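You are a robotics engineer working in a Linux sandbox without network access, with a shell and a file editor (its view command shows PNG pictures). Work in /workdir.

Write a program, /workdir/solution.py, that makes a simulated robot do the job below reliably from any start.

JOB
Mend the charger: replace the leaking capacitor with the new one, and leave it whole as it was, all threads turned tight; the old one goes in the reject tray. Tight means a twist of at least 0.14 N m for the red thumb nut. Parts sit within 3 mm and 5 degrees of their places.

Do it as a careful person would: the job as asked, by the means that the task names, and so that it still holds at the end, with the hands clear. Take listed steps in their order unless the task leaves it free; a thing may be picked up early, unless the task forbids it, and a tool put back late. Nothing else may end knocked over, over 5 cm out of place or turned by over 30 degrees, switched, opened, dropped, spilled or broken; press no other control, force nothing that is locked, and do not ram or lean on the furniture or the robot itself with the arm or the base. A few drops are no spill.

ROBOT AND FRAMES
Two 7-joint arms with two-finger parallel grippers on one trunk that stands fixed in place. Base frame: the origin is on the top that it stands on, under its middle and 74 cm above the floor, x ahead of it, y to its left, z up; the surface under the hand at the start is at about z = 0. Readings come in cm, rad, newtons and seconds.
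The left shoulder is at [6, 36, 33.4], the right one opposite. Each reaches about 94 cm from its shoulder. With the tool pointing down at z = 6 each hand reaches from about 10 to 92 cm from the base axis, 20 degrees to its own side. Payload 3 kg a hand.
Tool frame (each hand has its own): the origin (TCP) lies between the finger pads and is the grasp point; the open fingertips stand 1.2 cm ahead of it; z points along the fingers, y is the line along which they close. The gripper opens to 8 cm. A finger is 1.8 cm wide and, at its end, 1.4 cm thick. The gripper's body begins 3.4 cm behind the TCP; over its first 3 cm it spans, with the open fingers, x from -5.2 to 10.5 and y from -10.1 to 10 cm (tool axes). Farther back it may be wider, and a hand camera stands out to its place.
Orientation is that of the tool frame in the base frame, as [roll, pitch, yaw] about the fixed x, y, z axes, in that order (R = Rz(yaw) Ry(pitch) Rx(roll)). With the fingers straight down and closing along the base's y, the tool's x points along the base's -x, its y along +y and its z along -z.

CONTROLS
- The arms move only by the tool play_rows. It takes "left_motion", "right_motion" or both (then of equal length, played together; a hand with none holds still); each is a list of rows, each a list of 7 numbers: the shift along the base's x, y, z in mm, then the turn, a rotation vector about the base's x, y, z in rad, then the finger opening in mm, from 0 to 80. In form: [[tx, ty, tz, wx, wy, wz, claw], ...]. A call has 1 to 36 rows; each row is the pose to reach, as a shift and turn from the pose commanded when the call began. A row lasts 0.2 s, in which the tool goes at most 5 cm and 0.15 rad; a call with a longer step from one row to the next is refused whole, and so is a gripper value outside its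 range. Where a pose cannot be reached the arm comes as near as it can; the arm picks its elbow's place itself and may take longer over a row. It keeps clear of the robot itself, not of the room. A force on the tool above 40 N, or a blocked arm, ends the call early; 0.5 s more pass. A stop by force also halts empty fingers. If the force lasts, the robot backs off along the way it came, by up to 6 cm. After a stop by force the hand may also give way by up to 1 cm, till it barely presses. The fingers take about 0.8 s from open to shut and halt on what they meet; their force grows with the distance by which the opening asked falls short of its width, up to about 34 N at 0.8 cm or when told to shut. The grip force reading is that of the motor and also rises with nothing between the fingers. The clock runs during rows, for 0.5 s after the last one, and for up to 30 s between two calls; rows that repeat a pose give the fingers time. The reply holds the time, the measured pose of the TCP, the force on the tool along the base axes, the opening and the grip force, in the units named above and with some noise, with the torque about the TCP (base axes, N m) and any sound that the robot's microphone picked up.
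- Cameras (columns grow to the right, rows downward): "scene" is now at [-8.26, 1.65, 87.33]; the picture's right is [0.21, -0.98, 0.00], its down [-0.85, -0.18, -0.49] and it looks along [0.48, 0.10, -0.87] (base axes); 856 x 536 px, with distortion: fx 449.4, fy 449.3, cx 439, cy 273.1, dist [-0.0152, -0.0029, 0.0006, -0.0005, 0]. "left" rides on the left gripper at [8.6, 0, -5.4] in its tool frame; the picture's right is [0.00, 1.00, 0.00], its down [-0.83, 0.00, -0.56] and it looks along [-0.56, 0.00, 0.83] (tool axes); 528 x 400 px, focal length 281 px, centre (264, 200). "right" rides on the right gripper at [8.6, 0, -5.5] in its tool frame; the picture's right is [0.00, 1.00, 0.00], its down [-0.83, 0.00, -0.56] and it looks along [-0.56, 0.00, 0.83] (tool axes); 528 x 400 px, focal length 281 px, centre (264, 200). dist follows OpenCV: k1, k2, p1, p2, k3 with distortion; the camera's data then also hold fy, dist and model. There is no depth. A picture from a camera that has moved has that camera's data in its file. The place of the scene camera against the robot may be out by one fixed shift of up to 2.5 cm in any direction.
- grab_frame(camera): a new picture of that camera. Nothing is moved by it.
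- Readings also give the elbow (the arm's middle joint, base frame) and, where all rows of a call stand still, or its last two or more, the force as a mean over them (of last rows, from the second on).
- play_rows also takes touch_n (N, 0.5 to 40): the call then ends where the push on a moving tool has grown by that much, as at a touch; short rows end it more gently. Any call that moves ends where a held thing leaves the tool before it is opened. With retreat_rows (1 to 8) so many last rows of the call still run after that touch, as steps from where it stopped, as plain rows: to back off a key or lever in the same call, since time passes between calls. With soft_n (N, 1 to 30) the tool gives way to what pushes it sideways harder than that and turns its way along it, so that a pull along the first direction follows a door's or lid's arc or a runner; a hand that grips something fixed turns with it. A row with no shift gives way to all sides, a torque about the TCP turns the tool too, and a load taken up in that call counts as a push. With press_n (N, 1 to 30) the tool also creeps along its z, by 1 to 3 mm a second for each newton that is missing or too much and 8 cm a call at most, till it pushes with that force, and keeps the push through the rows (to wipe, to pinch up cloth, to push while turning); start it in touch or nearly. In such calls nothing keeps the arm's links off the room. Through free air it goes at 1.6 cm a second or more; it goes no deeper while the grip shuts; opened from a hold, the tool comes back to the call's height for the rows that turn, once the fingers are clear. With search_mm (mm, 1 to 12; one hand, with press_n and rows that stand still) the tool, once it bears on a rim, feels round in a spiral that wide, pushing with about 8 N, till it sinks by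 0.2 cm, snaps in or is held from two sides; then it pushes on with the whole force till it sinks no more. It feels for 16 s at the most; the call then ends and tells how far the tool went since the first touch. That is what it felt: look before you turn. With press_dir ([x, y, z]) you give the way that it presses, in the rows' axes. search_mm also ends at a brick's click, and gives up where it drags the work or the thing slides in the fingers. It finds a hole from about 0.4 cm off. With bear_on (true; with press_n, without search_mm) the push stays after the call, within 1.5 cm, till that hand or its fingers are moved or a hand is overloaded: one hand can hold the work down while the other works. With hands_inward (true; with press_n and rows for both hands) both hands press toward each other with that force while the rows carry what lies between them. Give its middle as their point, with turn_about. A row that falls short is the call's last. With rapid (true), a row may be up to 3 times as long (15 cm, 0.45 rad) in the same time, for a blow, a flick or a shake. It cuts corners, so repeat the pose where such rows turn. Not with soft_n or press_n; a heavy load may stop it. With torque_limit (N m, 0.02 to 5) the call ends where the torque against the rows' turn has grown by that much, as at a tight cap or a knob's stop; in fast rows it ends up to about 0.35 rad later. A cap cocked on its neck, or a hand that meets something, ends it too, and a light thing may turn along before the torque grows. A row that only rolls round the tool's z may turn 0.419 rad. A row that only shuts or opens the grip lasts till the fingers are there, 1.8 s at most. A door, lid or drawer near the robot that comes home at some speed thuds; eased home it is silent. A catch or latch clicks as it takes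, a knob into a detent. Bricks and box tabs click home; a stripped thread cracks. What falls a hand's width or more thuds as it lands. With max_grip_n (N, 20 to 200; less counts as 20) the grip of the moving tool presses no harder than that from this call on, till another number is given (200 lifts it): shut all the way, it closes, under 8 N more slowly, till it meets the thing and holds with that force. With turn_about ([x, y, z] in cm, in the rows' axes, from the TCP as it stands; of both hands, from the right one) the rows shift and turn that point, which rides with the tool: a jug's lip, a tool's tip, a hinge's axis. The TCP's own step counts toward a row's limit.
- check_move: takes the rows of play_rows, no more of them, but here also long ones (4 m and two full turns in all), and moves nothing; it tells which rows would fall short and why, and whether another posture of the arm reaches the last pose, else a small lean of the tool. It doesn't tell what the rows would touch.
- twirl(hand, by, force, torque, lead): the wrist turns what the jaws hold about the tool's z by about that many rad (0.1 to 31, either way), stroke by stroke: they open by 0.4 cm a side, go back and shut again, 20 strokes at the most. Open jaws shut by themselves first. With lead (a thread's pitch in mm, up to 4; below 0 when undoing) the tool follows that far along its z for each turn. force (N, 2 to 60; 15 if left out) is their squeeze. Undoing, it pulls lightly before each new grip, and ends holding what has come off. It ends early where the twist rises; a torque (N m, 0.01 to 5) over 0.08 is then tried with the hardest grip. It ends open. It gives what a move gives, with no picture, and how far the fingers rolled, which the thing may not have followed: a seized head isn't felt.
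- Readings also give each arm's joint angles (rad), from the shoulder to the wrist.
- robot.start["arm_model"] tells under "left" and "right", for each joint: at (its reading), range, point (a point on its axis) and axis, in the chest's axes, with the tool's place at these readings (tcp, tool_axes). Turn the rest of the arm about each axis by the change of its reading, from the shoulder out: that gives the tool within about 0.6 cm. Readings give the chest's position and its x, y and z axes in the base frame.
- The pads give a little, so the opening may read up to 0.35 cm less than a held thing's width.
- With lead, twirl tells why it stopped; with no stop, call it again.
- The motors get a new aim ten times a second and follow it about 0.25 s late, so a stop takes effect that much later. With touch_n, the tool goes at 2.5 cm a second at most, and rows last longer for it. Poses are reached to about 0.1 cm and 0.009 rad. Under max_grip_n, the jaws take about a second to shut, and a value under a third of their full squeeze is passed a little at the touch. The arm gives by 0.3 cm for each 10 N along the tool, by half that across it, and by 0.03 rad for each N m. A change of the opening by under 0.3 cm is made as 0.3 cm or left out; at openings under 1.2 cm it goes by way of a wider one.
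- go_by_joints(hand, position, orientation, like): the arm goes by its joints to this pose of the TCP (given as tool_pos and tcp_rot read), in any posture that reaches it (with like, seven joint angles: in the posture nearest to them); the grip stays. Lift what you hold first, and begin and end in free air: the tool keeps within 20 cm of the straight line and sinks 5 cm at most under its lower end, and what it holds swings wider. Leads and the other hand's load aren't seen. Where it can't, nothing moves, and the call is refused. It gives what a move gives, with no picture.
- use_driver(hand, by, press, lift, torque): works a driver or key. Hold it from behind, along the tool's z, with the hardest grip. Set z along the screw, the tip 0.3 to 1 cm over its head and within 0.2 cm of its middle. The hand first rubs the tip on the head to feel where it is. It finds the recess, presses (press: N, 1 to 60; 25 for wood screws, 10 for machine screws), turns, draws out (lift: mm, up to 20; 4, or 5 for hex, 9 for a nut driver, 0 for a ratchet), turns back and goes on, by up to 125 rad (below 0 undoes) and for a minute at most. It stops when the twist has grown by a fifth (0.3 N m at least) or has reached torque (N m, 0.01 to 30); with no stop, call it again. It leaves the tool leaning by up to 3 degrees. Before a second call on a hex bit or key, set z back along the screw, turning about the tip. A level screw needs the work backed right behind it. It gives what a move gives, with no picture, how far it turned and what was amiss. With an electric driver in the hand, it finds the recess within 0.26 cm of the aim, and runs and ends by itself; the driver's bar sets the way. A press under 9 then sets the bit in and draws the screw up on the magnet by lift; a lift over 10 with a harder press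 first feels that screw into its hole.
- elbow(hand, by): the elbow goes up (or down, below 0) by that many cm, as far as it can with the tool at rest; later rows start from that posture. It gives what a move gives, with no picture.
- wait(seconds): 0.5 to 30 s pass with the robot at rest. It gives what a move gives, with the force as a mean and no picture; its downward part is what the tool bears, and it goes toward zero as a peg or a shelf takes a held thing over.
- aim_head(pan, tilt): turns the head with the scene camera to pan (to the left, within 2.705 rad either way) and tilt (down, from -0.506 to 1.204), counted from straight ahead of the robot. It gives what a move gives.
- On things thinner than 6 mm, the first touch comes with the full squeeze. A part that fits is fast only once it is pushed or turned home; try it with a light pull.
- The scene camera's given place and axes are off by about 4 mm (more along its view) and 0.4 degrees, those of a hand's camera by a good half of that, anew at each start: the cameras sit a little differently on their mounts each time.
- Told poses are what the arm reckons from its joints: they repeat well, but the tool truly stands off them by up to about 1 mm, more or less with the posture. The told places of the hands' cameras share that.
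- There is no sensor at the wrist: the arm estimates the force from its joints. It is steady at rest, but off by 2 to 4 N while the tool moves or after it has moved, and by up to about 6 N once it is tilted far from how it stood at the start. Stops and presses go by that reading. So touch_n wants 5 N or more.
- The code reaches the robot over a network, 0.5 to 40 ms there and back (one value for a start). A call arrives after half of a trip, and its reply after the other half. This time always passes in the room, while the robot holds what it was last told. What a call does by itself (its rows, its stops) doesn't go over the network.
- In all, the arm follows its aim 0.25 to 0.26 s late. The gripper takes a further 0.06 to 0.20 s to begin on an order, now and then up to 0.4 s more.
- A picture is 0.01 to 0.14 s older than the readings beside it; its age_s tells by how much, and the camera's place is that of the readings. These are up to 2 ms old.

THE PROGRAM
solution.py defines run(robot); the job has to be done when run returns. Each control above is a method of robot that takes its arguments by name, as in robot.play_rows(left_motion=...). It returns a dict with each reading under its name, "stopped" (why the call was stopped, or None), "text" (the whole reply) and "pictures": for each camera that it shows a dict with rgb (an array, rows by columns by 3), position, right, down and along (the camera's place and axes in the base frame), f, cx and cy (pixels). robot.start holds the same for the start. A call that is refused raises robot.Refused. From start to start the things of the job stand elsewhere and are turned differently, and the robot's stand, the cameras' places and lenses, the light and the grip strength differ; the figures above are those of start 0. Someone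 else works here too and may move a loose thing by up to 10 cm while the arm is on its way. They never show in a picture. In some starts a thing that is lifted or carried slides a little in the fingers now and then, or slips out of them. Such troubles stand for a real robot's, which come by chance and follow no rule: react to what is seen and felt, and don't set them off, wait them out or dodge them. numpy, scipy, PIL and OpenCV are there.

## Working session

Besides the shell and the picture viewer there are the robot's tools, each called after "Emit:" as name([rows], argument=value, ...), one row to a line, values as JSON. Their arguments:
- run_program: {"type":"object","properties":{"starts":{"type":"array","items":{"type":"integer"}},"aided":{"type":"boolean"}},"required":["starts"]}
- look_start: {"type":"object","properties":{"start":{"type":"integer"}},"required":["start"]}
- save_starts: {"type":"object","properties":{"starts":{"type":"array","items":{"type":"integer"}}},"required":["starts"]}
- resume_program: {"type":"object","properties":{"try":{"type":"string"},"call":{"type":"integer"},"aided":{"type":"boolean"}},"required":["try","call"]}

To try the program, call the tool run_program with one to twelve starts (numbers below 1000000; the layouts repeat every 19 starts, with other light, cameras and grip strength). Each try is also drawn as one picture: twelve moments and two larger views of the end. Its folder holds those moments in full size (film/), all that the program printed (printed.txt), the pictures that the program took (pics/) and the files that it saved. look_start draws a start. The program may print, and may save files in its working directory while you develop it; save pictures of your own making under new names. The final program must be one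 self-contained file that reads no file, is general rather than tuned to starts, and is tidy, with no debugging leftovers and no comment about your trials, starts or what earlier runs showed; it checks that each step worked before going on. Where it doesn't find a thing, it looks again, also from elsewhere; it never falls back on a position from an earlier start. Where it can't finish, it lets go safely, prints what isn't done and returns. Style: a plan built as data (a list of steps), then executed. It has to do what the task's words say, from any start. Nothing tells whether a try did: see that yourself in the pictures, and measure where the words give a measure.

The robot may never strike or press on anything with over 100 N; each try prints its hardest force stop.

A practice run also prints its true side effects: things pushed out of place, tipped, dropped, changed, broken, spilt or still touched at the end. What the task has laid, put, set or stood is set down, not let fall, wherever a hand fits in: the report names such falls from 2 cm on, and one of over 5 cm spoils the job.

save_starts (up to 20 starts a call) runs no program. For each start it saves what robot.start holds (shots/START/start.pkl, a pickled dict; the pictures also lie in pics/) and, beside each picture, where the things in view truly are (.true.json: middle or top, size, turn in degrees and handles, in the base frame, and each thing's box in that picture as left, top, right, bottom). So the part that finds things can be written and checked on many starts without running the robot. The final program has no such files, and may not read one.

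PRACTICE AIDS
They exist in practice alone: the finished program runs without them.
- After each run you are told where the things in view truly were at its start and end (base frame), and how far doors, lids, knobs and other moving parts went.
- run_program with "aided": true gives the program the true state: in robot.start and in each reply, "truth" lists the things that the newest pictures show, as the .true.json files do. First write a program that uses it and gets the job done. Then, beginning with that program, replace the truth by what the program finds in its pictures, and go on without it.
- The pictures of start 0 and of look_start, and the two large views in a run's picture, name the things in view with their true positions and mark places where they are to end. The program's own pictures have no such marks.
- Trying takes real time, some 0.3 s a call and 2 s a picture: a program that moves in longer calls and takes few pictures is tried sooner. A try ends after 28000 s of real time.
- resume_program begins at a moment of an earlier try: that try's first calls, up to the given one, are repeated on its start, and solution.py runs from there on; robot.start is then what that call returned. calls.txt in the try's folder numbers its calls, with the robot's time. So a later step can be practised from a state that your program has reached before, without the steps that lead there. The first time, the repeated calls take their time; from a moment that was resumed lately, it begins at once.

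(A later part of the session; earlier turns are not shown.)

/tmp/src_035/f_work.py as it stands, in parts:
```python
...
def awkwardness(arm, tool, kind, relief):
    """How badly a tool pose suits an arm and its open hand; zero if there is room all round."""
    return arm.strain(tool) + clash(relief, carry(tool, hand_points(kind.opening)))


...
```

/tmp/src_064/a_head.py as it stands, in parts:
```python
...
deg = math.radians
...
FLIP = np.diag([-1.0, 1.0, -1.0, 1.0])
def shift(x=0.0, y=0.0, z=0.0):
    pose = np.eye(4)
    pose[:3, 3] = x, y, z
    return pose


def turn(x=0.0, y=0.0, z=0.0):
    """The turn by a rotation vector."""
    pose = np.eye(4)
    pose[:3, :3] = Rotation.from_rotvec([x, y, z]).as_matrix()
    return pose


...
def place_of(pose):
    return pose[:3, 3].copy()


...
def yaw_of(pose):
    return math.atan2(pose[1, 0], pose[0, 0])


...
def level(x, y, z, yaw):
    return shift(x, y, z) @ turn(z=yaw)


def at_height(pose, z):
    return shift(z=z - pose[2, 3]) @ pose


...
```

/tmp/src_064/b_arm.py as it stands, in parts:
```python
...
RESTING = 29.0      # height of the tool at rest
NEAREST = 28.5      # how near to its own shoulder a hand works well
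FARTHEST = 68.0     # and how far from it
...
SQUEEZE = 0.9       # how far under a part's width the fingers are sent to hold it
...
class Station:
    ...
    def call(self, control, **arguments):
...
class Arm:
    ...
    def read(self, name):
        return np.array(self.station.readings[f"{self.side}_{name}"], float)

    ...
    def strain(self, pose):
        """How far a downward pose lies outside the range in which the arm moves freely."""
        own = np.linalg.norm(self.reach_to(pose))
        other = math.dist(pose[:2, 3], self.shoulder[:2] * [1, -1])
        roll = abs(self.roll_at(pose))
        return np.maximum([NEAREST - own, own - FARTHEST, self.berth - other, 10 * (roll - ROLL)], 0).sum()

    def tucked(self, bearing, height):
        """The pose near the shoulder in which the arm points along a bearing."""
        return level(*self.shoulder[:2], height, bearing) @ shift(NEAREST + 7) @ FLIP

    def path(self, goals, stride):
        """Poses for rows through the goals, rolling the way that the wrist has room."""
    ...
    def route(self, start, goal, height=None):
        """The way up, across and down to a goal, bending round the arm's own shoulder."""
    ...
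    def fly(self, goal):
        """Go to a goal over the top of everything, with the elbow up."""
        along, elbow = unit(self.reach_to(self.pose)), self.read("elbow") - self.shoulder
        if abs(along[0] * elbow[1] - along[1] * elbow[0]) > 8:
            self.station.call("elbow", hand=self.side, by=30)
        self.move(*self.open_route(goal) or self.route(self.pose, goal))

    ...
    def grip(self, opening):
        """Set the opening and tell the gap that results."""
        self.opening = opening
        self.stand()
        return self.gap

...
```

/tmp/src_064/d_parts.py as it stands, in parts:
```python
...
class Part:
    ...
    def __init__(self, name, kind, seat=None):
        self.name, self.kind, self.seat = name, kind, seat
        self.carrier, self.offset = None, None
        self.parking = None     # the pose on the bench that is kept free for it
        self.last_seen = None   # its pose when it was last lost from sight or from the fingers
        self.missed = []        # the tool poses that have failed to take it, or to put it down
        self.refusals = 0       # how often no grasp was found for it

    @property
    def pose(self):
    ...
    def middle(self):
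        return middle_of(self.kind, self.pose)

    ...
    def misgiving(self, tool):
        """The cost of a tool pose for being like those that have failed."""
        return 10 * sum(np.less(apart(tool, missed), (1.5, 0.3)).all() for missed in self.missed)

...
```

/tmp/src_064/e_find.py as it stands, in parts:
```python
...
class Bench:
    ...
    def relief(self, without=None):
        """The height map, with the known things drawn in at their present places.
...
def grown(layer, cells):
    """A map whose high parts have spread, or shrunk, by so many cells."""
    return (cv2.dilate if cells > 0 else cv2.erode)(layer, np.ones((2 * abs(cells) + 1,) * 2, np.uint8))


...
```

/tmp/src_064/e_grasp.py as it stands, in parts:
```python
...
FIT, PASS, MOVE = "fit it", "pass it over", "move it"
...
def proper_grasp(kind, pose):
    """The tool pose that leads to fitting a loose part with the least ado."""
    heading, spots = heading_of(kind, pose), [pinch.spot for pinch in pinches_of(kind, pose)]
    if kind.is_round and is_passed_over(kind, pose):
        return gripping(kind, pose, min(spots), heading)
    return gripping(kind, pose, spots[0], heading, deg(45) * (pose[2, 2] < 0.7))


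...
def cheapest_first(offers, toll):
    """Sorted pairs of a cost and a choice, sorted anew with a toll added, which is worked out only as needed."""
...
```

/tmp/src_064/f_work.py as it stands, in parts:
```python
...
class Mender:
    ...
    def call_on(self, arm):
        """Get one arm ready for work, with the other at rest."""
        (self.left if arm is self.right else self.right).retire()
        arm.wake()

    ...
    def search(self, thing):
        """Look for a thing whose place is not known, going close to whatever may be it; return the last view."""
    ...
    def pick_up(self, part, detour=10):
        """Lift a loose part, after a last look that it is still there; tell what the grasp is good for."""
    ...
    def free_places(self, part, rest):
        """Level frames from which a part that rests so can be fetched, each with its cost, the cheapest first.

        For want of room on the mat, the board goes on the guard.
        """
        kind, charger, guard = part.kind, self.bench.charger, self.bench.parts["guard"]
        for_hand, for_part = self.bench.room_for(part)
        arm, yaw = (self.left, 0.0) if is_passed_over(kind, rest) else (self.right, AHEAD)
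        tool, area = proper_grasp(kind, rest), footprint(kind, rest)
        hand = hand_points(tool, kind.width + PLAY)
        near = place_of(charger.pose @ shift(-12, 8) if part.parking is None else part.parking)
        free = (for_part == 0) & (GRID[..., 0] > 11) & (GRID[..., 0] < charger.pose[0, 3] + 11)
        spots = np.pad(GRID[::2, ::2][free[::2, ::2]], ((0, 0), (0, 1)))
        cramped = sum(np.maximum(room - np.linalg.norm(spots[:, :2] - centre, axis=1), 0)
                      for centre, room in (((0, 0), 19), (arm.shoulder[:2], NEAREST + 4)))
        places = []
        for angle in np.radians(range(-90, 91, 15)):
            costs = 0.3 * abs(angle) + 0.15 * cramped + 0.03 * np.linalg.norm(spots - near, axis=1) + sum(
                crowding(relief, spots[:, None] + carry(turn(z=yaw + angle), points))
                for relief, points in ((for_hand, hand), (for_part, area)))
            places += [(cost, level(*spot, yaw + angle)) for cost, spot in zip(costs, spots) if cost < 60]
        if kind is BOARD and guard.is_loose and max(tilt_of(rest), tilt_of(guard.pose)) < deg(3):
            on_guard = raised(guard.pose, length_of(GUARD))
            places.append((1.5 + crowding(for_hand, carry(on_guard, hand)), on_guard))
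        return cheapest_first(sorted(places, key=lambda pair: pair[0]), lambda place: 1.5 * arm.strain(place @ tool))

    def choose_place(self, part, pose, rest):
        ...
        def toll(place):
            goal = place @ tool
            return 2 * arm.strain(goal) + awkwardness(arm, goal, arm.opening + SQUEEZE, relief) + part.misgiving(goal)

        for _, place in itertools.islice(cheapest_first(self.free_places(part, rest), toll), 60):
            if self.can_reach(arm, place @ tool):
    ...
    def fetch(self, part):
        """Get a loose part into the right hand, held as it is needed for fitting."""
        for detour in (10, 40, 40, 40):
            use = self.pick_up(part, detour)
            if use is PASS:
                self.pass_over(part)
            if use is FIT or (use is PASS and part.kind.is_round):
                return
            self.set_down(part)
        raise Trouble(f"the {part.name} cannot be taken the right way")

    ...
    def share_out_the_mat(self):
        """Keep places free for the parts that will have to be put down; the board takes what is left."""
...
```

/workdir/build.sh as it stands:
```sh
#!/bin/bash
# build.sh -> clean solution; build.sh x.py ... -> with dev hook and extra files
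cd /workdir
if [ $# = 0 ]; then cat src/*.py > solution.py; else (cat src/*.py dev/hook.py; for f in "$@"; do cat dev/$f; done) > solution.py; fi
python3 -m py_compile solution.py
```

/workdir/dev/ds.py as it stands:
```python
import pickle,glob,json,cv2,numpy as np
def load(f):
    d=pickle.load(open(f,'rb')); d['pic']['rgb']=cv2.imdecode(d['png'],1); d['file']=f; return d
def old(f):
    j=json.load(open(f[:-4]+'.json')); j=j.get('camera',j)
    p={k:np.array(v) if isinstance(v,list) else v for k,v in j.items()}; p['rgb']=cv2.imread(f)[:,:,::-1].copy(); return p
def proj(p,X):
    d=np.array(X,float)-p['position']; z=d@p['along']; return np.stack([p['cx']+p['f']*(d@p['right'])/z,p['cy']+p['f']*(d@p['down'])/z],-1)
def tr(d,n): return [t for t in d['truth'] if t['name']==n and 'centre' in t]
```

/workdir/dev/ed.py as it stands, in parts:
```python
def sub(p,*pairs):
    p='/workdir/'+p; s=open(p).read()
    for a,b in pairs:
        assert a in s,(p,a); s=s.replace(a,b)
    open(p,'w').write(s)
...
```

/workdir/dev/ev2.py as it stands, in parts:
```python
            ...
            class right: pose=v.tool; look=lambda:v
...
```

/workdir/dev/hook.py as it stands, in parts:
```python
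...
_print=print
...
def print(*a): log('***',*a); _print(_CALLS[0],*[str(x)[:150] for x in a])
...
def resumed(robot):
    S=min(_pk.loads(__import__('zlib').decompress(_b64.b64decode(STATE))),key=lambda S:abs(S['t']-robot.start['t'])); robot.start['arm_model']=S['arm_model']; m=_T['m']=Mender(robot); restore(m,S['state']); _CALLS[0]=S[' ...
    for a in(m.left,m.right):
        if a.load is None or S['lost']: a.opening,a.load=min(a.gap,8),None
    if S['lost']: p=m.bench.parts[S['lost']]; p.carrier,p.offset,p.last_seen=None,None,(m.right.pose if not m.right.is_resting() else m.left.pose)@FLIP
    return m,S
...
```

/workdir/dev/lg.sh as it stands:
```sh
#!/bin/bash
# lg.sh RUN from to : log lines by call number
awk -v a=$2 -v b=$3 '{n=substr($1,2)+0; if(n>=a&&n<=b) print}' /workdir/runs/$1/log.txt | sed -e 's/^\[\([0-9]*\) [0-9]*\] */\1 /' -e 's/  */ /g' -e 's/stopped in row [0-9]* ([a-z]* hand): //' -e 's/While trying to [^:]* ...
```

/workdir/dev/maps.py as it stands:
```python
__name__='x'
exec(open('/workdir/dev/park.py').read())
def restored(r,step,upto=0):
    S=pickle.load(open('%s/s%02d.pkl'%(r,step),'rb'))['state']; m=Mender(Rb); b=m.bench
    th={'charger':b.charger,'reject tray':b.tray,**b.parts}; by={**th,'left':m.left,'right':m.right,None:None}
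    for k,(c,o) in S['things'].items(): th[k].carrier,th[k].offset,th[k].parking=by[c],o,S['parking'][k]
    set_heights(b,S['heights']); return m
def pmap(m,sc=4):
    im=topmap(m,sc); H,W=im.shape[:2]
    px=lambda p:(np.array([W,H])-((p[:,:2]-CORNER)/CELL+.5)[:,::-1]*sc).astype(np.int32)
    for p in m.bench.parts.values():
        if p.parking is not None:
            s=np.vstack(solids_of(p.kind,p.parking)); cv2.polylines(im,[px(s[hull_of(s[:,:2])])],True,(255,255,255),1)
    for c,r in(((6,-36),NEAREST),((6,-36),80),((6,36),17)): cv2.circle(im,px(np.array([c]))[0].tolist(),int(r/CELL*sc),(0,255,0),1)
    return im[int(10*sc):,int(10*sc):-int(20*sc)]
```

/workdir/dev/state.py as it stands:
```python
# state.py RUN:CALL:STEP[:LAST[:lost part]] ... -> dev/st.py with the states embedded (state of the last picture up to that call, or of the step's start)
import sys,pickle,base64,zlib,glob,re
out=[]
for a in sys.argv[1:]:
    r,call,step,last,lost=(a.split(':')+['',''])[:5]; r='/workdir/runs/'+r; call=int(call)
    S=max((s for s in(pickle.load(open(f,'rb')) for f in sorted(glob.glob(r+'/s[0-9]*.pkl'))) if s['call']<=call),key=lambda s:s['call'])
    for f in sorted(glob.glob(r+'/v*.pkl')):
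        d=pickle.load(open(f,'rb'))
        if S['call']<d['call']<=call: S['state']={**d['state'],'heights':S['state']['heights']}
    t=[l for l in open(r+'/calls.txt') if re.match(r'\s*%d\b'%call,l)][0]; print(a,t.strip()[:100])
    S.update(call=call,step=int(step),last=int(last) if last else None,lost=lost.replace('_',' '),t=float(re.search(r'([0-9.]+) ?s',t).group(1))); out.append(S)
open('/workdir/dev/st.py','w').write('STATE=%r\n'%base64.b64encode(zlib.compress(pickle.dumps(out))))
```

```bash
cd /workdir; dev/lg.sh 064_start111 255 420 200 | head -50; grep -h "^\[[0-9]* [0-9]*\] {" runs/0{46,47,59,64}_start*/log.txt -H | sed -e 's/runs.//' -e 's/.log.txt:\[[0-9 ]*\]//' -e "s/'old capa': False, //" -e "s/'board': False, //" -e "s/'//g" | awk '{split($1,a,"start"); print a[2]%19, $0}' | sort -n | cut -c1-190 | sed -e 's/first sl.*guard/guard/' | cut -c1-75
```

```text
255 find reject tray [27.82 -0.45 1.4 ] yaw86.6 err[-0.08 0.05 -0. ] true -94.0/0
255 STEP 11 gather what has gone astray j [ 1. -0.2 0. -0.6]
255 STEP 12 plug in the new capacitor j [ 1. -0.2 0. -0.6]
259 find charger [25.85 20.12 5.6 ] yaw90.3 err[-0.15 0.12 0. ] true -90.0/0
263 find new capacitor [11.3 17.4 1.5] yaw-128.7 tilt90.0 err[0. 0.1 0. ] true -106.0/90
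264 choose_grasp right move it w2.9 [11.2 17.2 1.7] yaw75 lean-0 awk0.0
268 *** the new capacitor is not where it was.
272 find charger [25.85 20.15 5.6 ] yaw90.4 err[-0.15 0.15 0. ] true -90.0/0
318 examine new capacitor at [ 9. 25. 2.] s0.69/m55/t90/z0.0 s0.76/m52/t90/z-0.2 s0.60/m46/t90/z0.0 n16 2s [ 8.57 24.93 1.5 ] yaw-102.1 tilt90.0 err[-0.13 0.13 0. ] true -100.0/90
318 find new capacitor [ 8.57 24.93 1.5 ] yaw-102.1 tilt90.0 err[-0.13 0.13 0. ] true -100.0/90
318 *** neither hand can get at the new capacitor.
322 find charger [25.86 20.11 5.6 ] yaw90.3 err[-0.14 0.11 -0. ] true -90.0/0
352 elbow z28.20 F [0.6, 0.4, -2.7] gap 4.37 right hand OOR: row 1 
363 *** the new capacitor is nowhere to be seen.
367 find charger [25.87 20.13 5.6 ] yaw90.4 err[-0.13 0.13 -0. ] true -90.0/0
403 examine new capacitor at [ 9. 25. 1.] s0.76/m52/t89/z-0.3 s0.64/m49/t90/z0.0 s0.57/m42/t90/z0.0 n16 2s [ 8.33 25.07 1.2 ] yaw-100.6 tilt89.3 err[-0.37 0.27 -0.3 ] true -100.0/90
403 find new capacitor [ 8.33 25.07 1.2 ] yaw-100.6 tilt89.3 err[-0.37 0.27 -0.3 ] true -100.0/90
403 *** neither hand can get at the new capacitor.
407 find charger [25.85 20.08 5.6 ] yaw90.3 err[-0.15 0.08 -0. ] true -90.0/0
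0 047_start76 {new capa: (17, -7, 0), guard: (15, 12, 90), first nu: (25, -
0 059_start114 {new capa: (20, -8, 0), guard: (15, 12, 90), first nu: (28, 
1 047_start77 {new capa: (11, -12, -15), guard: (27, -14, 15), first nu: (2
1 059_start115 {new capa: (11, -12, -15), guard: (28, -14, 15), first nu: (
2 047_start78 {new capa: (27, -8, 0), guard: (19, -1, 15), first nu: (17, 1
2 059_start116 {new capa: (30, -6, 0), guard: (19, -1, 15), first nu: (17, 
3 046_start60 {new capa: (25, -15, 0), guard: (20, -5, 75), first nu: (32, 
3 047_start79 {new capa: (26, -16, 0), guard: (20, -4, 90), first nu: (13, 
3 059_start117 {new capa: (25, -15, 0), guard: (20, -5, 75), first nu: (32,
4 046_start42 {new capa: (17, 0, 0), guard: (20, -11, 165), first nu: (21, 
4 046_start61 {new capa: (17, 0, 0), guard: (19, -10, 165), first nu: (21, 
4 047_start80 {new capa: (17, 0, 0), guard: (19, -11, 165), first nu: (20, 
4 059_start118 {new capa: (17, 0, 0), guard: (20, -11, 165), first nu: (20,
4 059_start137 {new capa: (17, 0, 0), guard: (17, -10, 165), first nu: (21,
4 064_start137 {new capa: (17, 1, -15), guard: (18, -10, 165), first nu: (2
4 064_start156 {new capa: (17, 0, 0), guard: (18, -10, 165), first nu: (21,
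5 047_start81 {new capa: (16, -7, 0), guard: (15, 2, 180), first nu: (27, -
5 059_start119 {new capa: (16, -7, 0), guard: (15, 2, 180), first nu: (27, 
6 046_start44 {new capa: (20, -5, 0), guard: (13, 16, 60), first nu: (28, -
6 047_start82 {new capa: (20, -5, 0), guard: (12, 15, 60), first nu: (28, -
6 064_start120 {new capa: (20, -5, 0), guard: (12, 15, 60), first nu: (27, 
7 047_start83 {new capa: (26, -8, 0), guard: (20, -3, 90), first nu: (17, 1
7 064_start121 {new capa: (26, -8, 0), guard: (20, -4, 90), first nu: (17, 
8 047_start84 {new capa: (15, 9, 0), guard: (24, -9, 165), first nu: (22, 8
8 064_start122 {new capa: (11, -12, -15), guard: (23, -8, 165), first nu: (
9 046_start66 {new capa: (23, -4, 0), guard: (18, 8, 90), first nu: (25, 13
9 047_start85 {new capa: (22, -4, 0), guard: (17, 8, 90), first nu: (25, 13
9 064_start123 {new capa: (22, -4, 0), guard: (17, 8, 90), first nu: (25, 1
10 046_start67 {new capa: (16, 7, -15), guard: (23, -13, 150), first nu: (1
10 047_start86 {new capa: (16, 7, -15), guard: (23, -13, 150), first nu: (1
10 059_start105 {new capa: (16, 7, -15), guard: (23, -13, 150), first nu: (
10 064_start124 {new capa: (16, 7, -15), guard: (23, -13, 150), first nu: (
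11 046_start68 {new capa: (13, -11, -15), guard: (24, -5, 90), first nu: (1
11 064_start125 {new capa: (15, -9, 0), guard: (25, -5, 90), first nu: (17,
12 046_start69 {new capa: (20, -6, 0), guard: (22, 8, 90), first nu: (15, 1
13 064_start127 {new capa: (25, -6, 0), guard: (19, 1, 90), first nu: (33, 
14 046_start71 {new capa: (18, -1, 0), guard: (18, 13, 90), first nu: (25, 
15 046_start72 {new capa: (16, -8, 0), guard: (26, -10, 90), first nu: (17,
16 046_start73 {new capa: (27, -13, 0), guard: (16, -7, 75), first nu: (24,
16 064_start111 {new capa: (26, -13, 0), guard: (16, -7, 90), first nu: (22
16 064_start130 {new capa: (26, -13, 0), guard: (16, -7, 135), first nu: (1
16 064_start149 {new capa: (26, -13, 0), guard: (15, -7, 105), first nu: (2
17 046_start74 {new capa: (23, -6, 0), guard: (18, 17, 90), first nu: (18, 
17 059_start112 {new capa: (23, -5, 0), guard: (18, 17, 90), first nu: (18,
18 047_start75 {new capa: (19, -1, 0), guard: (17, 13, 90), first nu: (28, 
18 059_start113 {new capa: (19, -1, 0), guard: (17, 13, 90), first nu: (37,
```

View /workdir/runs/064_start111/film.png

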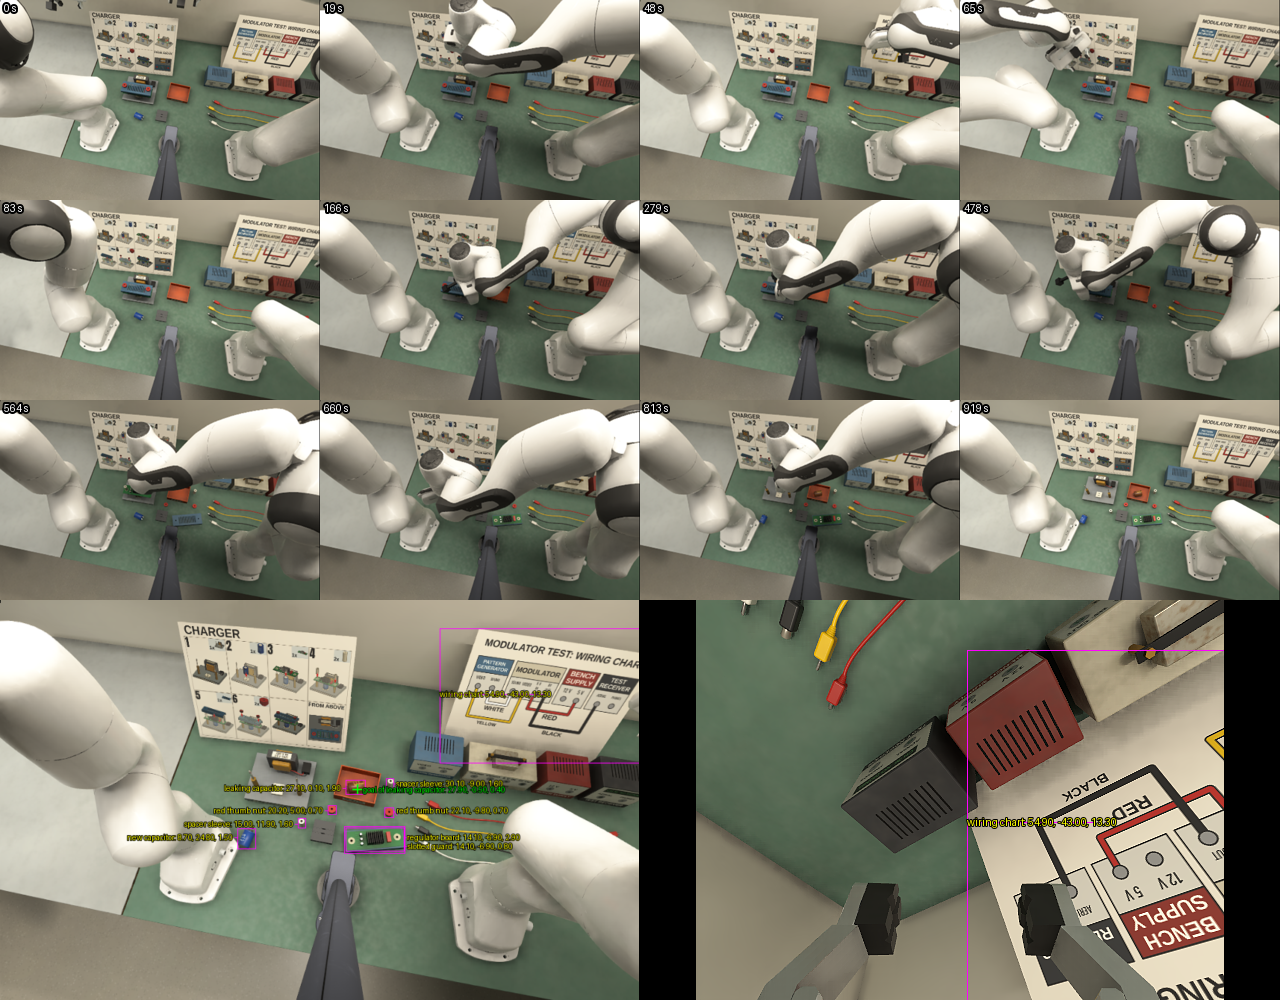

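```bash
cd /workdir; cat > dev/why.py <<'E'
def last_line(arm,goals):
    start=arm.pose; poses=arm.path(goals,3.5)
    picked=np.linspace(0,len(poses)-1,min(len(poses),36)).round().astype(int)
    return arm.station.call('check_move',right_motion=arm.rows(start,[poses[i] for i in picked]))['text']
def run(robot):
    import re
    m,S=resumed(robot); _T['m']=m; part=m.bench.parts['new capacitor']; arm=m.right
    m.call_on(arm); arm.grip(4.4); arm.fly(level(26,2,18,deg(90))@FLIP)
    for yaw in range(-30,331,30):
        out=[]
        for lean in (-25,0,25,45):
            tool=level(8.6,24.9,1.9,deg(yaw))@turn(y=deg(lean))@FLIP
            t=last_line(arm,[at_height(shift(4,-8)@tool,18),shift(2,-5,4)@tool,tool])
            g=re.search(r'row \d+: ([^;]*); short by ([\d.]+)',t)
            rows=re.search(r'row ([\d, ]+)\(',t)
            out.append('ok' if not g else '%s n%d %s%s'%(g.group(1)[-12:],len(rows.group(1).split(',')),g.group(2),'+' if 'another posture' in t else ''))
        _print(yaw,out)
    for bearing in (35,55,70):
      for rel in (-30,0,30,60,90,120):
        out=''
        for z in (1.7,3.5):
          for d in (26,27,28,29,30,31):
            tool=level(6,-36,z,deg(bearing))@shift(d)@turn(z=deg(rel))@FLIP
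            out+='x' if 'fall short' in last_line(arm,arm.route(arm.pose,tool)) else '.'
          out+=' '
        _print(bearing,rel,out)
E
cd dev; python3 state.py 064_start111:318:12:12; cd ..; ./build.sh st.py why.py
```

```text
064_start111:318:12:12 318 704.8 s grab_frame
```

Emit:
resume_program(try="runs/064_start111", call=318, aided=true)

```text
start 111: the program ran to its end; ended at 719 s after 271 calls; force stops 0; side effects: none; picture: runs/066_start111/film.png
truly, at the start (base frame, cm): regulator board middle [22.8, 20.0, 7.9], turned -90.0 degrees; slotted guard middle [22.8, 20.0, 9.5], turned -90.0 degrees; new capacitor middle [11.3, 17.3, 1.5], turned -106.0 degrees; red thumb nut middle [22.8, 25.8, 10.9], turned -90.0 degrees; red thumb nut middle [22.8, 14.2, 10.9], turned -90.0 degrees; leaking capacitor middle [22.8, 20.0, 4.2], turned -90.0 degrees; reject tray top [27.9, -0.5, 0.4], turned 86.0 degrees; charger leaflet middle [46.4, 26.0, 13.3], turned -87.0 degrees; reject tray middle [27.9, -0.5, 1.4], turned -94.0 degrees
truly, at the end (base frame, cm): regulator board middle [14.1, -6.9, 2.9], turned -75.0 degrees; spacer sleeve middle [15.0, 11.9, 1.6], turned -138.0 degrees; slotted guard middle [14.1, -6.9, 0.8], turned -75.0 degrees; new capacitor middle [8.7, 24.8, 1.5], turned -100.0 degrees; red thumb nut middle [20.2, 5.0, 0.7], turned -173.0 degrees; red thumb nut middle [22.1, -9.8, 0.7], turned 144.0 degrees; leaking capacitor middle [27.1, 0.1, 1.9], turned 22.0 degrees; reject tray top [27.9, -0.5, 0.4], turned 86.0 degrees; reject tray middle [27.9, -0.5, 1.4], turned -94.0 degrees; capacitor holder middle [13.9, 6.1, 0.6], turned -91.0 degrees; charger middle [26.0, 20.0, 5.6], turned -90.0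 degrees; yellow plug middle [22.6, -18.4, 0.7], turned -20.0 degrees; black plug middle [18.7, -19.2, 0.7], turned -20.0 degrees; red plug middle [26.3, -21.2, 0.7], turned -20.0 degrees; white plug middle [15.0, -20.4, 0.7], turned -20.0 degrees; charger leaflet middle [46.4, 26.0, 13.3], turned -87.0 degrees
-30 ["robot's body n10 0.7", "robot's body n3 3.4", "robot's body n3 1.3", "robot's body n2 3.2"]
0 ['he other arm n7 2.5', "robot's body n6 3.0", "robot's body n6 2.9", "robot's body n6 1.7"]
30 ["robot's body n6 3.0", 'he other arm n6 3.0', "robot's body n7 0.8", "robot's body n7 2.1"]
60 ["robot's body n3 0.7", "robot's body n3 3.2", 'he other arm n7 2.0', 'he other arm n8 3.0']
90 ["robot's body n2 2.7", "robot's body n3 2.2", 'he other arm n10 0.6', 'he other arm n11 0.7']
120 ["robot's body n2 2.7", "robot's body n3 2.2", 'he other arm n8 3.2', 'he other arm n12 0.6']
150 ["robot's body n3 0.7", "robot's body n5 1.3", 'he other arm n8 1.6', 'he other arm n12 0.5']
180 ["robot's body n6 2.9", "robot's body n6 3.0", 'he other arm n7 1.7', "robot's body n8 1.2"]
210 ["robot's body n7 0.8", "robot's body n6 3.0", "robot's body n6 3.1", "robot's body n6 2.8"]
240 ['he other arm n7 2.8', "robot's body n5 1.4", "robot's body n3 1.5", "robot's body n2 3.1"]
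270 ['he other arm n9 0.4', "robot's body n6 1.4", "robot's body n5 0.8", 'he shoulder) n9 0.7']
300 ['he other arm n9 0.4', 'he other arm n7 1.0', "robot's body n5 0.8", "robot's body n1 3.1"]
330 ["robot's body n10 0.7", "robot's body n3 3.4", "robot's body n3 1.3", "robot's body n2 3.2"]
35 -30 ..x... ...... 
35 0 ..xx.. ...x.. 
35 30 ..xx.. ...x.. 
35 60 ..xx.. ...x.. 
35 90 ..xx.. ...x.. 
35 120 ..xx.. ...x.. 
55 -30 ...... ...... 
55 0 ..xx.. ...x.. 
55 30 ..xx.. ...x.. 
55 60 ..xx.. ...x.. 
55 90 ..xx.. ...x.. 
55 120 ..xx.. ...x.. 
70 -30 ...... ...... 
70 0 ...... ...... 
70 30 ..xx.. ...x.. 
70 60 ..xx.. ...x.. 
70 90 ..xx.. ...x.. 
70 120 ..xx.. ...x..
```

```bash
cd /workdir
cat dev/ed.py; cat dev/pk.py; cat dev/park.py; sed -n 1,30p dev/vis.py
```

```text
def sub(p,*pairs):
    p='/workdir/'+p; s=open(p).read()
    for a,b in pairs:
        assert a in s,(p,a); s=s.replace(a,b)
    open(p,'w').write(s)
def between(p,a,b,new):
    p='/workdir/'+p; s=open(p).read(); i=s.index(a); j=s.index(b,i+1) if b else len(s); open(p,'w').write(s[:i]+new+s[j:])
# parking in all layouts, offline
exec(open('/workdir/dev/maps.py').read())
runs={}
for r in sorted(glob.glob('runs/03[35]_*')+glob.glob('runs/04[35]_*')):
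    if os.path.exists(r+'/s03.pkl'): runs[int(r.split('start')[1])%19]=r
ims=[]
for lay,r in sorted(runs.items()):
    if len(sys.argv)>1 and str(lay) not in sys.argv[1:]: continue
    m=restored(r,2); b=m.bench; b.clear[:]=False; call=pickle.load(open(r+'/s02.pkl','rb'))['call']
    a=FakeArm()
    for f in sorted(glob.glob(r+'/v*.pkl')):
        d=load(f)
        if d['call']>call: break
        a.white=d['white'] if d['white'] is not None else mat_colour(d['pic']['rgb']); b.note(mkview(d,a))
    m.call_on=lambda arm:None; m.right.can_reach=m.left.can_reach=lambda t:True
    t0=time.time(); m.share_out_the_mat(); t1=time.time()-t0; out=[]
    for n in ('first nut','second nut','guard','first sleeve','second sleeve','board','new capacitor'):
        p=b.parts[n]; rest=p.kind.rests[0]; p.carrier=p.offset=None
        c,place=next(m.free_places(p,rest)); p.offset=p.parking=place@rest
        out.append('%s %d,%d,%d%s c%.1f'%(n.split()[-1][:2],*place_of(place)[:2].round(),round(math.degrees(yaw_of(place))),'^'*int(place[2,3]>1),c))
    print(lay,' | '.join(out),'%.1fs'%t1); ims.append(label(pmap(m,sc=2).copy(),str(lay)))
sheet(ims,5)
exec(open('/workdir/dev/vis.py').read())
import time
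S=pickle.load(open('/workdir/runs/019_start2/s00.pkl','rb'))
class Rb:
    start={'arm_model':S['arm_model'],'chest position':[0,0,33.4],'left_finger_gap':8,'right_finger_gap':8}
def mender(r,n=11):
    vs=runviews(r)[:n]; m=Mender(Rb); b=m.bench; [b.note(v) for v in vs]
    for t in (b.charger,b.tray,b.parts['new capacitor']):
        for v in vs:
            if t.offset is None: t.offset=b.recognise(t,v)
    return m,vs
def topmap(m,sc=3):
    h=m.bench.relief(); im=cv2.applyColorMap((np.minimum(h,12)*21).astype(np.uint8),cv2.COLORMAP_JET)
    return cv2.resize(im[::-1,::-1],None,fx=sc,fy=sc,interpolation=cv2.INTER_NEAREST)
if __name__=='__main__':
  ims=[]
  for r in sorted(glob.glob('runs/018*'))+sorted(glob.glob('runs/019*')):
    m,vs=mender(r); b=m.bench; out=[]
    t0=time.time(); m.right.can_reach=lambda t:True; m.share_out_the_mat()
    for n,p in b.parts.items():
        if n=='old capacitor': continue
        out.append('NONE '+n if p.parking is None else '%s%d,%d,%d'%(n[0],*place_of(p.parking)[:2].round(),round(math.degrees(yaw_of(p.parking)))))
        if p.parking is not None and n!='new capacitor': p.carrier,p.offset=None,p.parking
    print(r,out,'%.1fs'%(time.time()-t0)); ims.append(label(topmap(m,sc=2),r))
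  sheet(ims,4)
import sys,os; sys.path.insert(0,'/workdir/dev')
import glob as _g
exec(compile(''.join(open(_f).read() for _f in sorted(_g.glob('/workdir/src/*.py'))),'src','exec'),globals())
from ds import load,old,tr,glob,pickle
np.set_printoptions(precision=2,suppress=True,linewidth=200)
class FakeArm:
    def __init__(s,side='right'): s.mount=np.zeros(6); s.white=None; s.side=side
def mkview(d,arm):
    arm.pose,arm.gap=d['pose'],d['gap']; v=View(d['pic'],arm); v.d=d; return v
def runviews(r,calibrated=False):
    arms={'left':FakeArm('left'),'right':FakeArm()}
    vs=[mkview(d,arms[d['side']]) for d in map(load,sorted(glob.glob(r+'/v*.pkl')))]
    for s,a in arms.items():
        p=[v for v in vs if v.arm is a]
        if p:
            a.white=p[-1].d.get('white'); 
            if a.white is None: a.white=mat_colour(p[0].rgb)
            if calibrated: a.mount=p[-1].d['mount']
    return vs
def oldview(f,arm,gap):
    p=old(f); cam=shift(*p['position']); cam[:3,:3]=np.array([p['right'],p['down'],p['along']]).T
    m=shift(8.6,0,-5.45); m[:3,:3]=np.array([[0,1,0],[-.8274,0,-.5617],[-.5617,0,.8274]]).T
    return mkview(dict(pic=p,pose=cam@inverse(m),gap=gap),arm)
def draw(v,items,sc=1,crop=None,reach=3):
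    im=v.rgb[:,:,::-1].copy(); im[v.hidden]=im[v.hidden]//2+np.array([60,0,60],np.uint8)
    im=cv2.resize(im,None,fx=sc,fy=sc,interpolation=cv2.INTER_CUBIC); allp=[]
    for patches,pose in items:
        for patch,pts,px,n in outline(v,patches,pose):
            o=v.edges(px,n,patch.colour,patch.around,reach); allp.append(px)
            for p,k in zip(px,o):
```

```bash
cd /workdir; cat dev/maps.py | head -30; cat > /tmp/e1.py <<'E'
exec(open('/workdir/dev/ed.py').read())
sub('src/b_arm.py',('NEAREST = 28.5      # how near','NEAREST = 30.0      # how near'),
 ('shift(NEAREST + 7) @ FLIP','shift(NEAREST + 5.5) @ FLIP'))
sub('src/f_work.py',('(arm.shoulder[:2], NEAREST + 4)','(arm.shoulder[:2], NEAREST + 2.5)'))
E
python3 /tmp/e1.py; cat > dev/pk2.py <<'E'
exec(open('/workdir/dev/maps.py').read())
rs=[r for r in sorted(glob.glob('runs/04[67]_*')+glob.glob('runs/059_*')+glob.glob('runs/064_*')) if os.path.exists(r+'/s03.pkl')]
rs.sort(key=lambda r:int(r.split('start')[1])%19)
for r in rs:
    lay=int(r.split('start')[1])%19
    if len(sys.argv)>1 and str(lay) not in sys.argv[1:]: continue
    m=restored(r,3); b=m.bench
    m.call_on=lambda arm:None; m.right.can_reach=m.left.can_reach=lambda t:True
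    m.share_out_the_mat(); out=[]
    for n in ('first nut','second nut','guard','first sleeve','second sleeve','board','new capacitor'):
        p=b.parts[n]; rest=p.kind.rests[0]; p.carrier=p.offset=None
        arm=m.left if n[0]=='n' else m.right
        tool=proper_grasp(p.kind,rest); relief=grown(b.relief(),-1)
        c,place=next(cheapest_first(m.free_places(p,rest),lambda pl:2*arm.strain(pl@tool)+awkwardness(arm,pl@tool,p.kind.width,relief))); p.offset=p.parking=place@rest
        out.append('%s %d,%d,%d%s d%.0f c%.0f'%(n.split()[-1][:1],*place_of(place)[:2].round(),round(math.degrees(yaw_of(place))),'^'*int(place[2,3]>1),math.dist(place[:2,3],arm.shoulder[:2]),c))
    print(lay,'|'.join(out))
E
python3 dev/pk2.py 1 4 8 10 16 5
```

```text
__name__='x'
exec(open('/workdir/dev/park.py').read())
def restored(r,step,upto=0):
    S=pickle.load(open('%s/s%02d.pkl'%(r,step),'rb'))['state']; m=Mender(Rb); b=m.bench
    th={'charger':b.charger,'reject tray':b.tray,**b.parts}; by={**th,'left':m.left,'right':m.right,None:None}
    for k,(c,o) in S['things'].items(): th[k].carrier,th[k].offset,th[k].parking=by[c],o,S['parking'][k]
    set_heights(b,S['heights']); return m
def pmap(m,sc=4):
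    im=topmap(m,sc); H,W=im.shape[:2]
    px=lambda p:(np.array([W,H])-((p[:,:2]-CORNER)/CELL+.5)[:,::-1]*sc).astype(np.int32)
    for p in m.bench.parts.values():
        if p.parking is not None:
            s=np.vstack(solids_of(p.kind,p.parking)); cv2.polylines(im,[px(s[hull_of(s[:,:2])])],True,(255,255,255),1)
    for c,r in(((6,-36),NEAREST),((6,-36),80),((6,36),17)): cv2.circle(im,px(np.array([c]))[0].tolist(),int(r/CELL*sc),(0,255,0),1)
    return im[int(10*sc):,int(10*sc):-int(20*sc)]
1 n 24,0,90 d40 c1|n 14,3,60 d40 c1|g 28,-14,15 d31 c1|s 26,-5,45 d37 c1|s 24,-9,105 d32 c1|b 28,-14,15^ d31 c2|c 13,-13,-15 d49 c0
1 n 25,1,135 d42 c1|n 15,2,45 d39 c1|g 28,-14,15 d31 c1|s 25,-4,75 d37 c0|s 24,-9,105 d32 c1|b 28,-14,15^ d31 c2|c 13,-13,-15 d49 c0
4 n 21,6,45 d45 c1|n 29,8,90 d50 c1|g 20,-11,165 d29 c9|s 13,4,60 d41 c1|s 21,-4,0 d35 c1|b 20,-11,165^ d29 c8|c 20,1,-90 d38 c4
4 n 21,6,105 d45 c0|n 29,8,90 d50 c1|g 20,-10,165 d30 c5|s 16,6,75 d43 c1|s 12,4,165 d40 c2|b 20,-10,165^ d30 c4|c 20,1,-90 d38 c4
4 n 20,6,45 d44 c1|n 29,8,90 d50 c1|g 18,-10,165 d29 c9|s 13,4,60 d41 c1|s 28,-15,0 d30 c1|b 18,-10,165^ d29 c8|c 30,-28,0 d68 c4
4 n 20,6,45 d44 c1|n 29,8,90 d50 c1|g 24,-12,135 d30 c7|s 14,5,60 d42 c1|s 14,-7,120 d30 c2|b 24,-12,135^ d30 c2|c 12,-14,-90 d50 c1
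4 n 20,6,45 d44 c1|n 29,8,90 d50 c1|g 19,-10,165 d29 c7|s 14,5,60 d42 c1|s 23,4,135 d43 c2|b 19,-10,165^ d29 c6|c 30,-28,0 d68 c4
4 n 22,6,105 d45 c1|n 30,8,90 d50 c0|g 19,-10,165 d29 c7|s 17,7,105 d44 c1|s 13,4,60 d41 c2|b 19,-10,165^ d29 c6|c 21,1,0 d38 c2
4 n 20,6,45 d44 c1|n 30,8,90 d50 c0|g 20,-10,165 d30 c5|s 14,5,60 d42 c1|s 23,4,135 d43 c2|b 20,-10,165^ d30 c4|c 30,-28,0 d68 c4
5 n 29,-14,90 d32 c1|n 12,-4,120 d33 c2|g 16,2,180 d39 c3|s 20,-3,90 d36 c1|s 28,3,90 d45 c1|b 16,2,180^ d39 c2|c 20,-15,0 d53 c0
5 n 29,-14,90 d32 c1|n 12,-4,120 d33 c2|g 16,2,180 d39 c3|s 20,-3,90 d36 c1|s 28,4,90 d46 c1|b 16,2,180^ d39 c2|c 20,-15,0 d53 c0
8 n 20,8,90 d46 c0|n 18,15,30 d52 c1|g 24,-8,165 d33 c1|s 14,7,75 d44 c1|s 14,20,90 d57 c1|b 24,-8,165^ d33 c2|c 13,-13,-15 d49 c0
8 n 19,9,75 d47 c0|n 18,15,30 d52 c1|g 24,-8,165 d33 c0|s 14,7,75 d44 c1|s 13,19,90 d55 c1|b 24,-8,165^ d33 c2|c 13,-13,-15 d49 c0
10 n 12,18,105 d54 c0|n 23,-10,90 d31 c1|g 14,5,180 d42 c2|s 31,-15,105 d33 c0|s 26,-4,150 d38 c1|b 14,5,180^ d42 c2|c 16,-11,-15 d48 c0
10 n 12,18,105 d54 c0|n 30,-15,105 d32 c0|g 14,5,180 d42 c3|s 25,-9,135 d33 c0|s 26,1,45 d42 c1|b 14,5,180^ d42 c2|c 18,-11,0 d49 c0
10 n 12,18,105 d54 c0|n 23,-9,90 d32 c0|g 12,7,165 d43 c3|s 31,-15,105 d33 c0|s 26,1,45 d42 c1|b 12,7,165^ d43 c2|c 16,-12,-15 d49 c0
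10 n 12,18,105 d54 c0|n 31,-16,105 d32 c0|g 12,8,165 d44 c2|s 25,-7,135 d35 c0|s 26,1,60 d42 c1|b 12,8,165^ d44 c2|c 18,-11,0 d49 c0
16 n 24,-9,90 d32 c1|n 20,4,30 d42 c1|g 17,-7,75 d31 c1|s 31,-9,90 d37 c1|s 13,-1,165 d36 c2|b 17,-7,75^ d31 c2|c 29,-14,0 d55 c1
16 n 22,-10,90 d31 c1|n 20,5,30 d43 c2|g 15,-7,105 d30 c1|s 30,-9,90 d36 c1|s 19,-1,15 d37 c1|b 15,-7,105^ d30 c2|c 28,-14,0 d55 c1
16 n 18,1,105 d39 c2|n 30,-9,90 d36 c2|g 16,-7,135 d31 c1|s 21,6,120 d45 c1|s 21,-3,0 d36 c2|b 16,-7,135^ d31 c2|c 28,-14,0 d55 c1
16 n 22,-10,90 d31 c1|n 20,0,0 d39 c1|g 15,-7,105 d30 c1|s 30,-9,90 d36 c1|s 20,6,30 d44 c1|b 15,-7,105^ d30 c2|c 28,-14,0 d55 c1
```

```bash
cd /workdir; cat > /tmp/e2.py <<'E'
exec(open('/workdir/dev/ed.py').read())
sub('src/d_parts.py',("        self.refusals = 0       # how often no grasp was found for it\n",
"        self.refusals = 0       # how often no grasp was found for it\n        self.shunned = []       # the spots from which it could not be taken for fitting\n"))
sub('src/f_work.py',("""            goal = place @ tool
            return 2 * arm.strain(goal) + awkwardness(arm, goal, arm.opening + SQUEEZE, relief) + part.misgiving(goal)
""","""            goal = place @ tool
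            known_bad = part.misgiving(goal) + 25 * sum(math.dist(place[:2, 3], spot) < 2 for spot in part.shunned)
            return 2 * arm.strain(goal) + awkwardness(arm, goal, arm.opening + SQUEEZE, relief) + known_bad
"""),
("""            use = self.pick_up(part, detour)
            if use is PASS:
""","""            use = self.pick_up(part, detour)
            if use is MOVE:
                part.shunned.append(part.middle[:2])
            if use is PASS:
"""))
E
python3 /tmp/e2.py; ./build.sh full.py; grep -n "def fetch" -A16 src/f_work.py
```

```text
310:    def fetch(self, part):
311-        """Get a loose part into the right hand, held as it is needed for fitting."""
312-        for detour in (10, 40, 40, 40):
313-            use = self.pick_up(part, detour)
314-            if use is MOVE:
315-                part.shunned.append(part.middle[:2])
316-            if use is PASS:
317-                self.pass_over(part)
318-            if use is FIT or (use is PASS and part.kind.is_round):
319-                return
320-            self.set_down(part)
321-        raise Trouble(f"the {part.name} cannot be taken the right way")
322-
323-    def pass_over(self, part):
324-        """Give a part that the left hand holds crosswise or upside down to the right hand, top first."""
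325-        left, right = self.left, self.right
326-        left.fly(HAND_OVER if part.kind.is_round else TURN_OVER)
```

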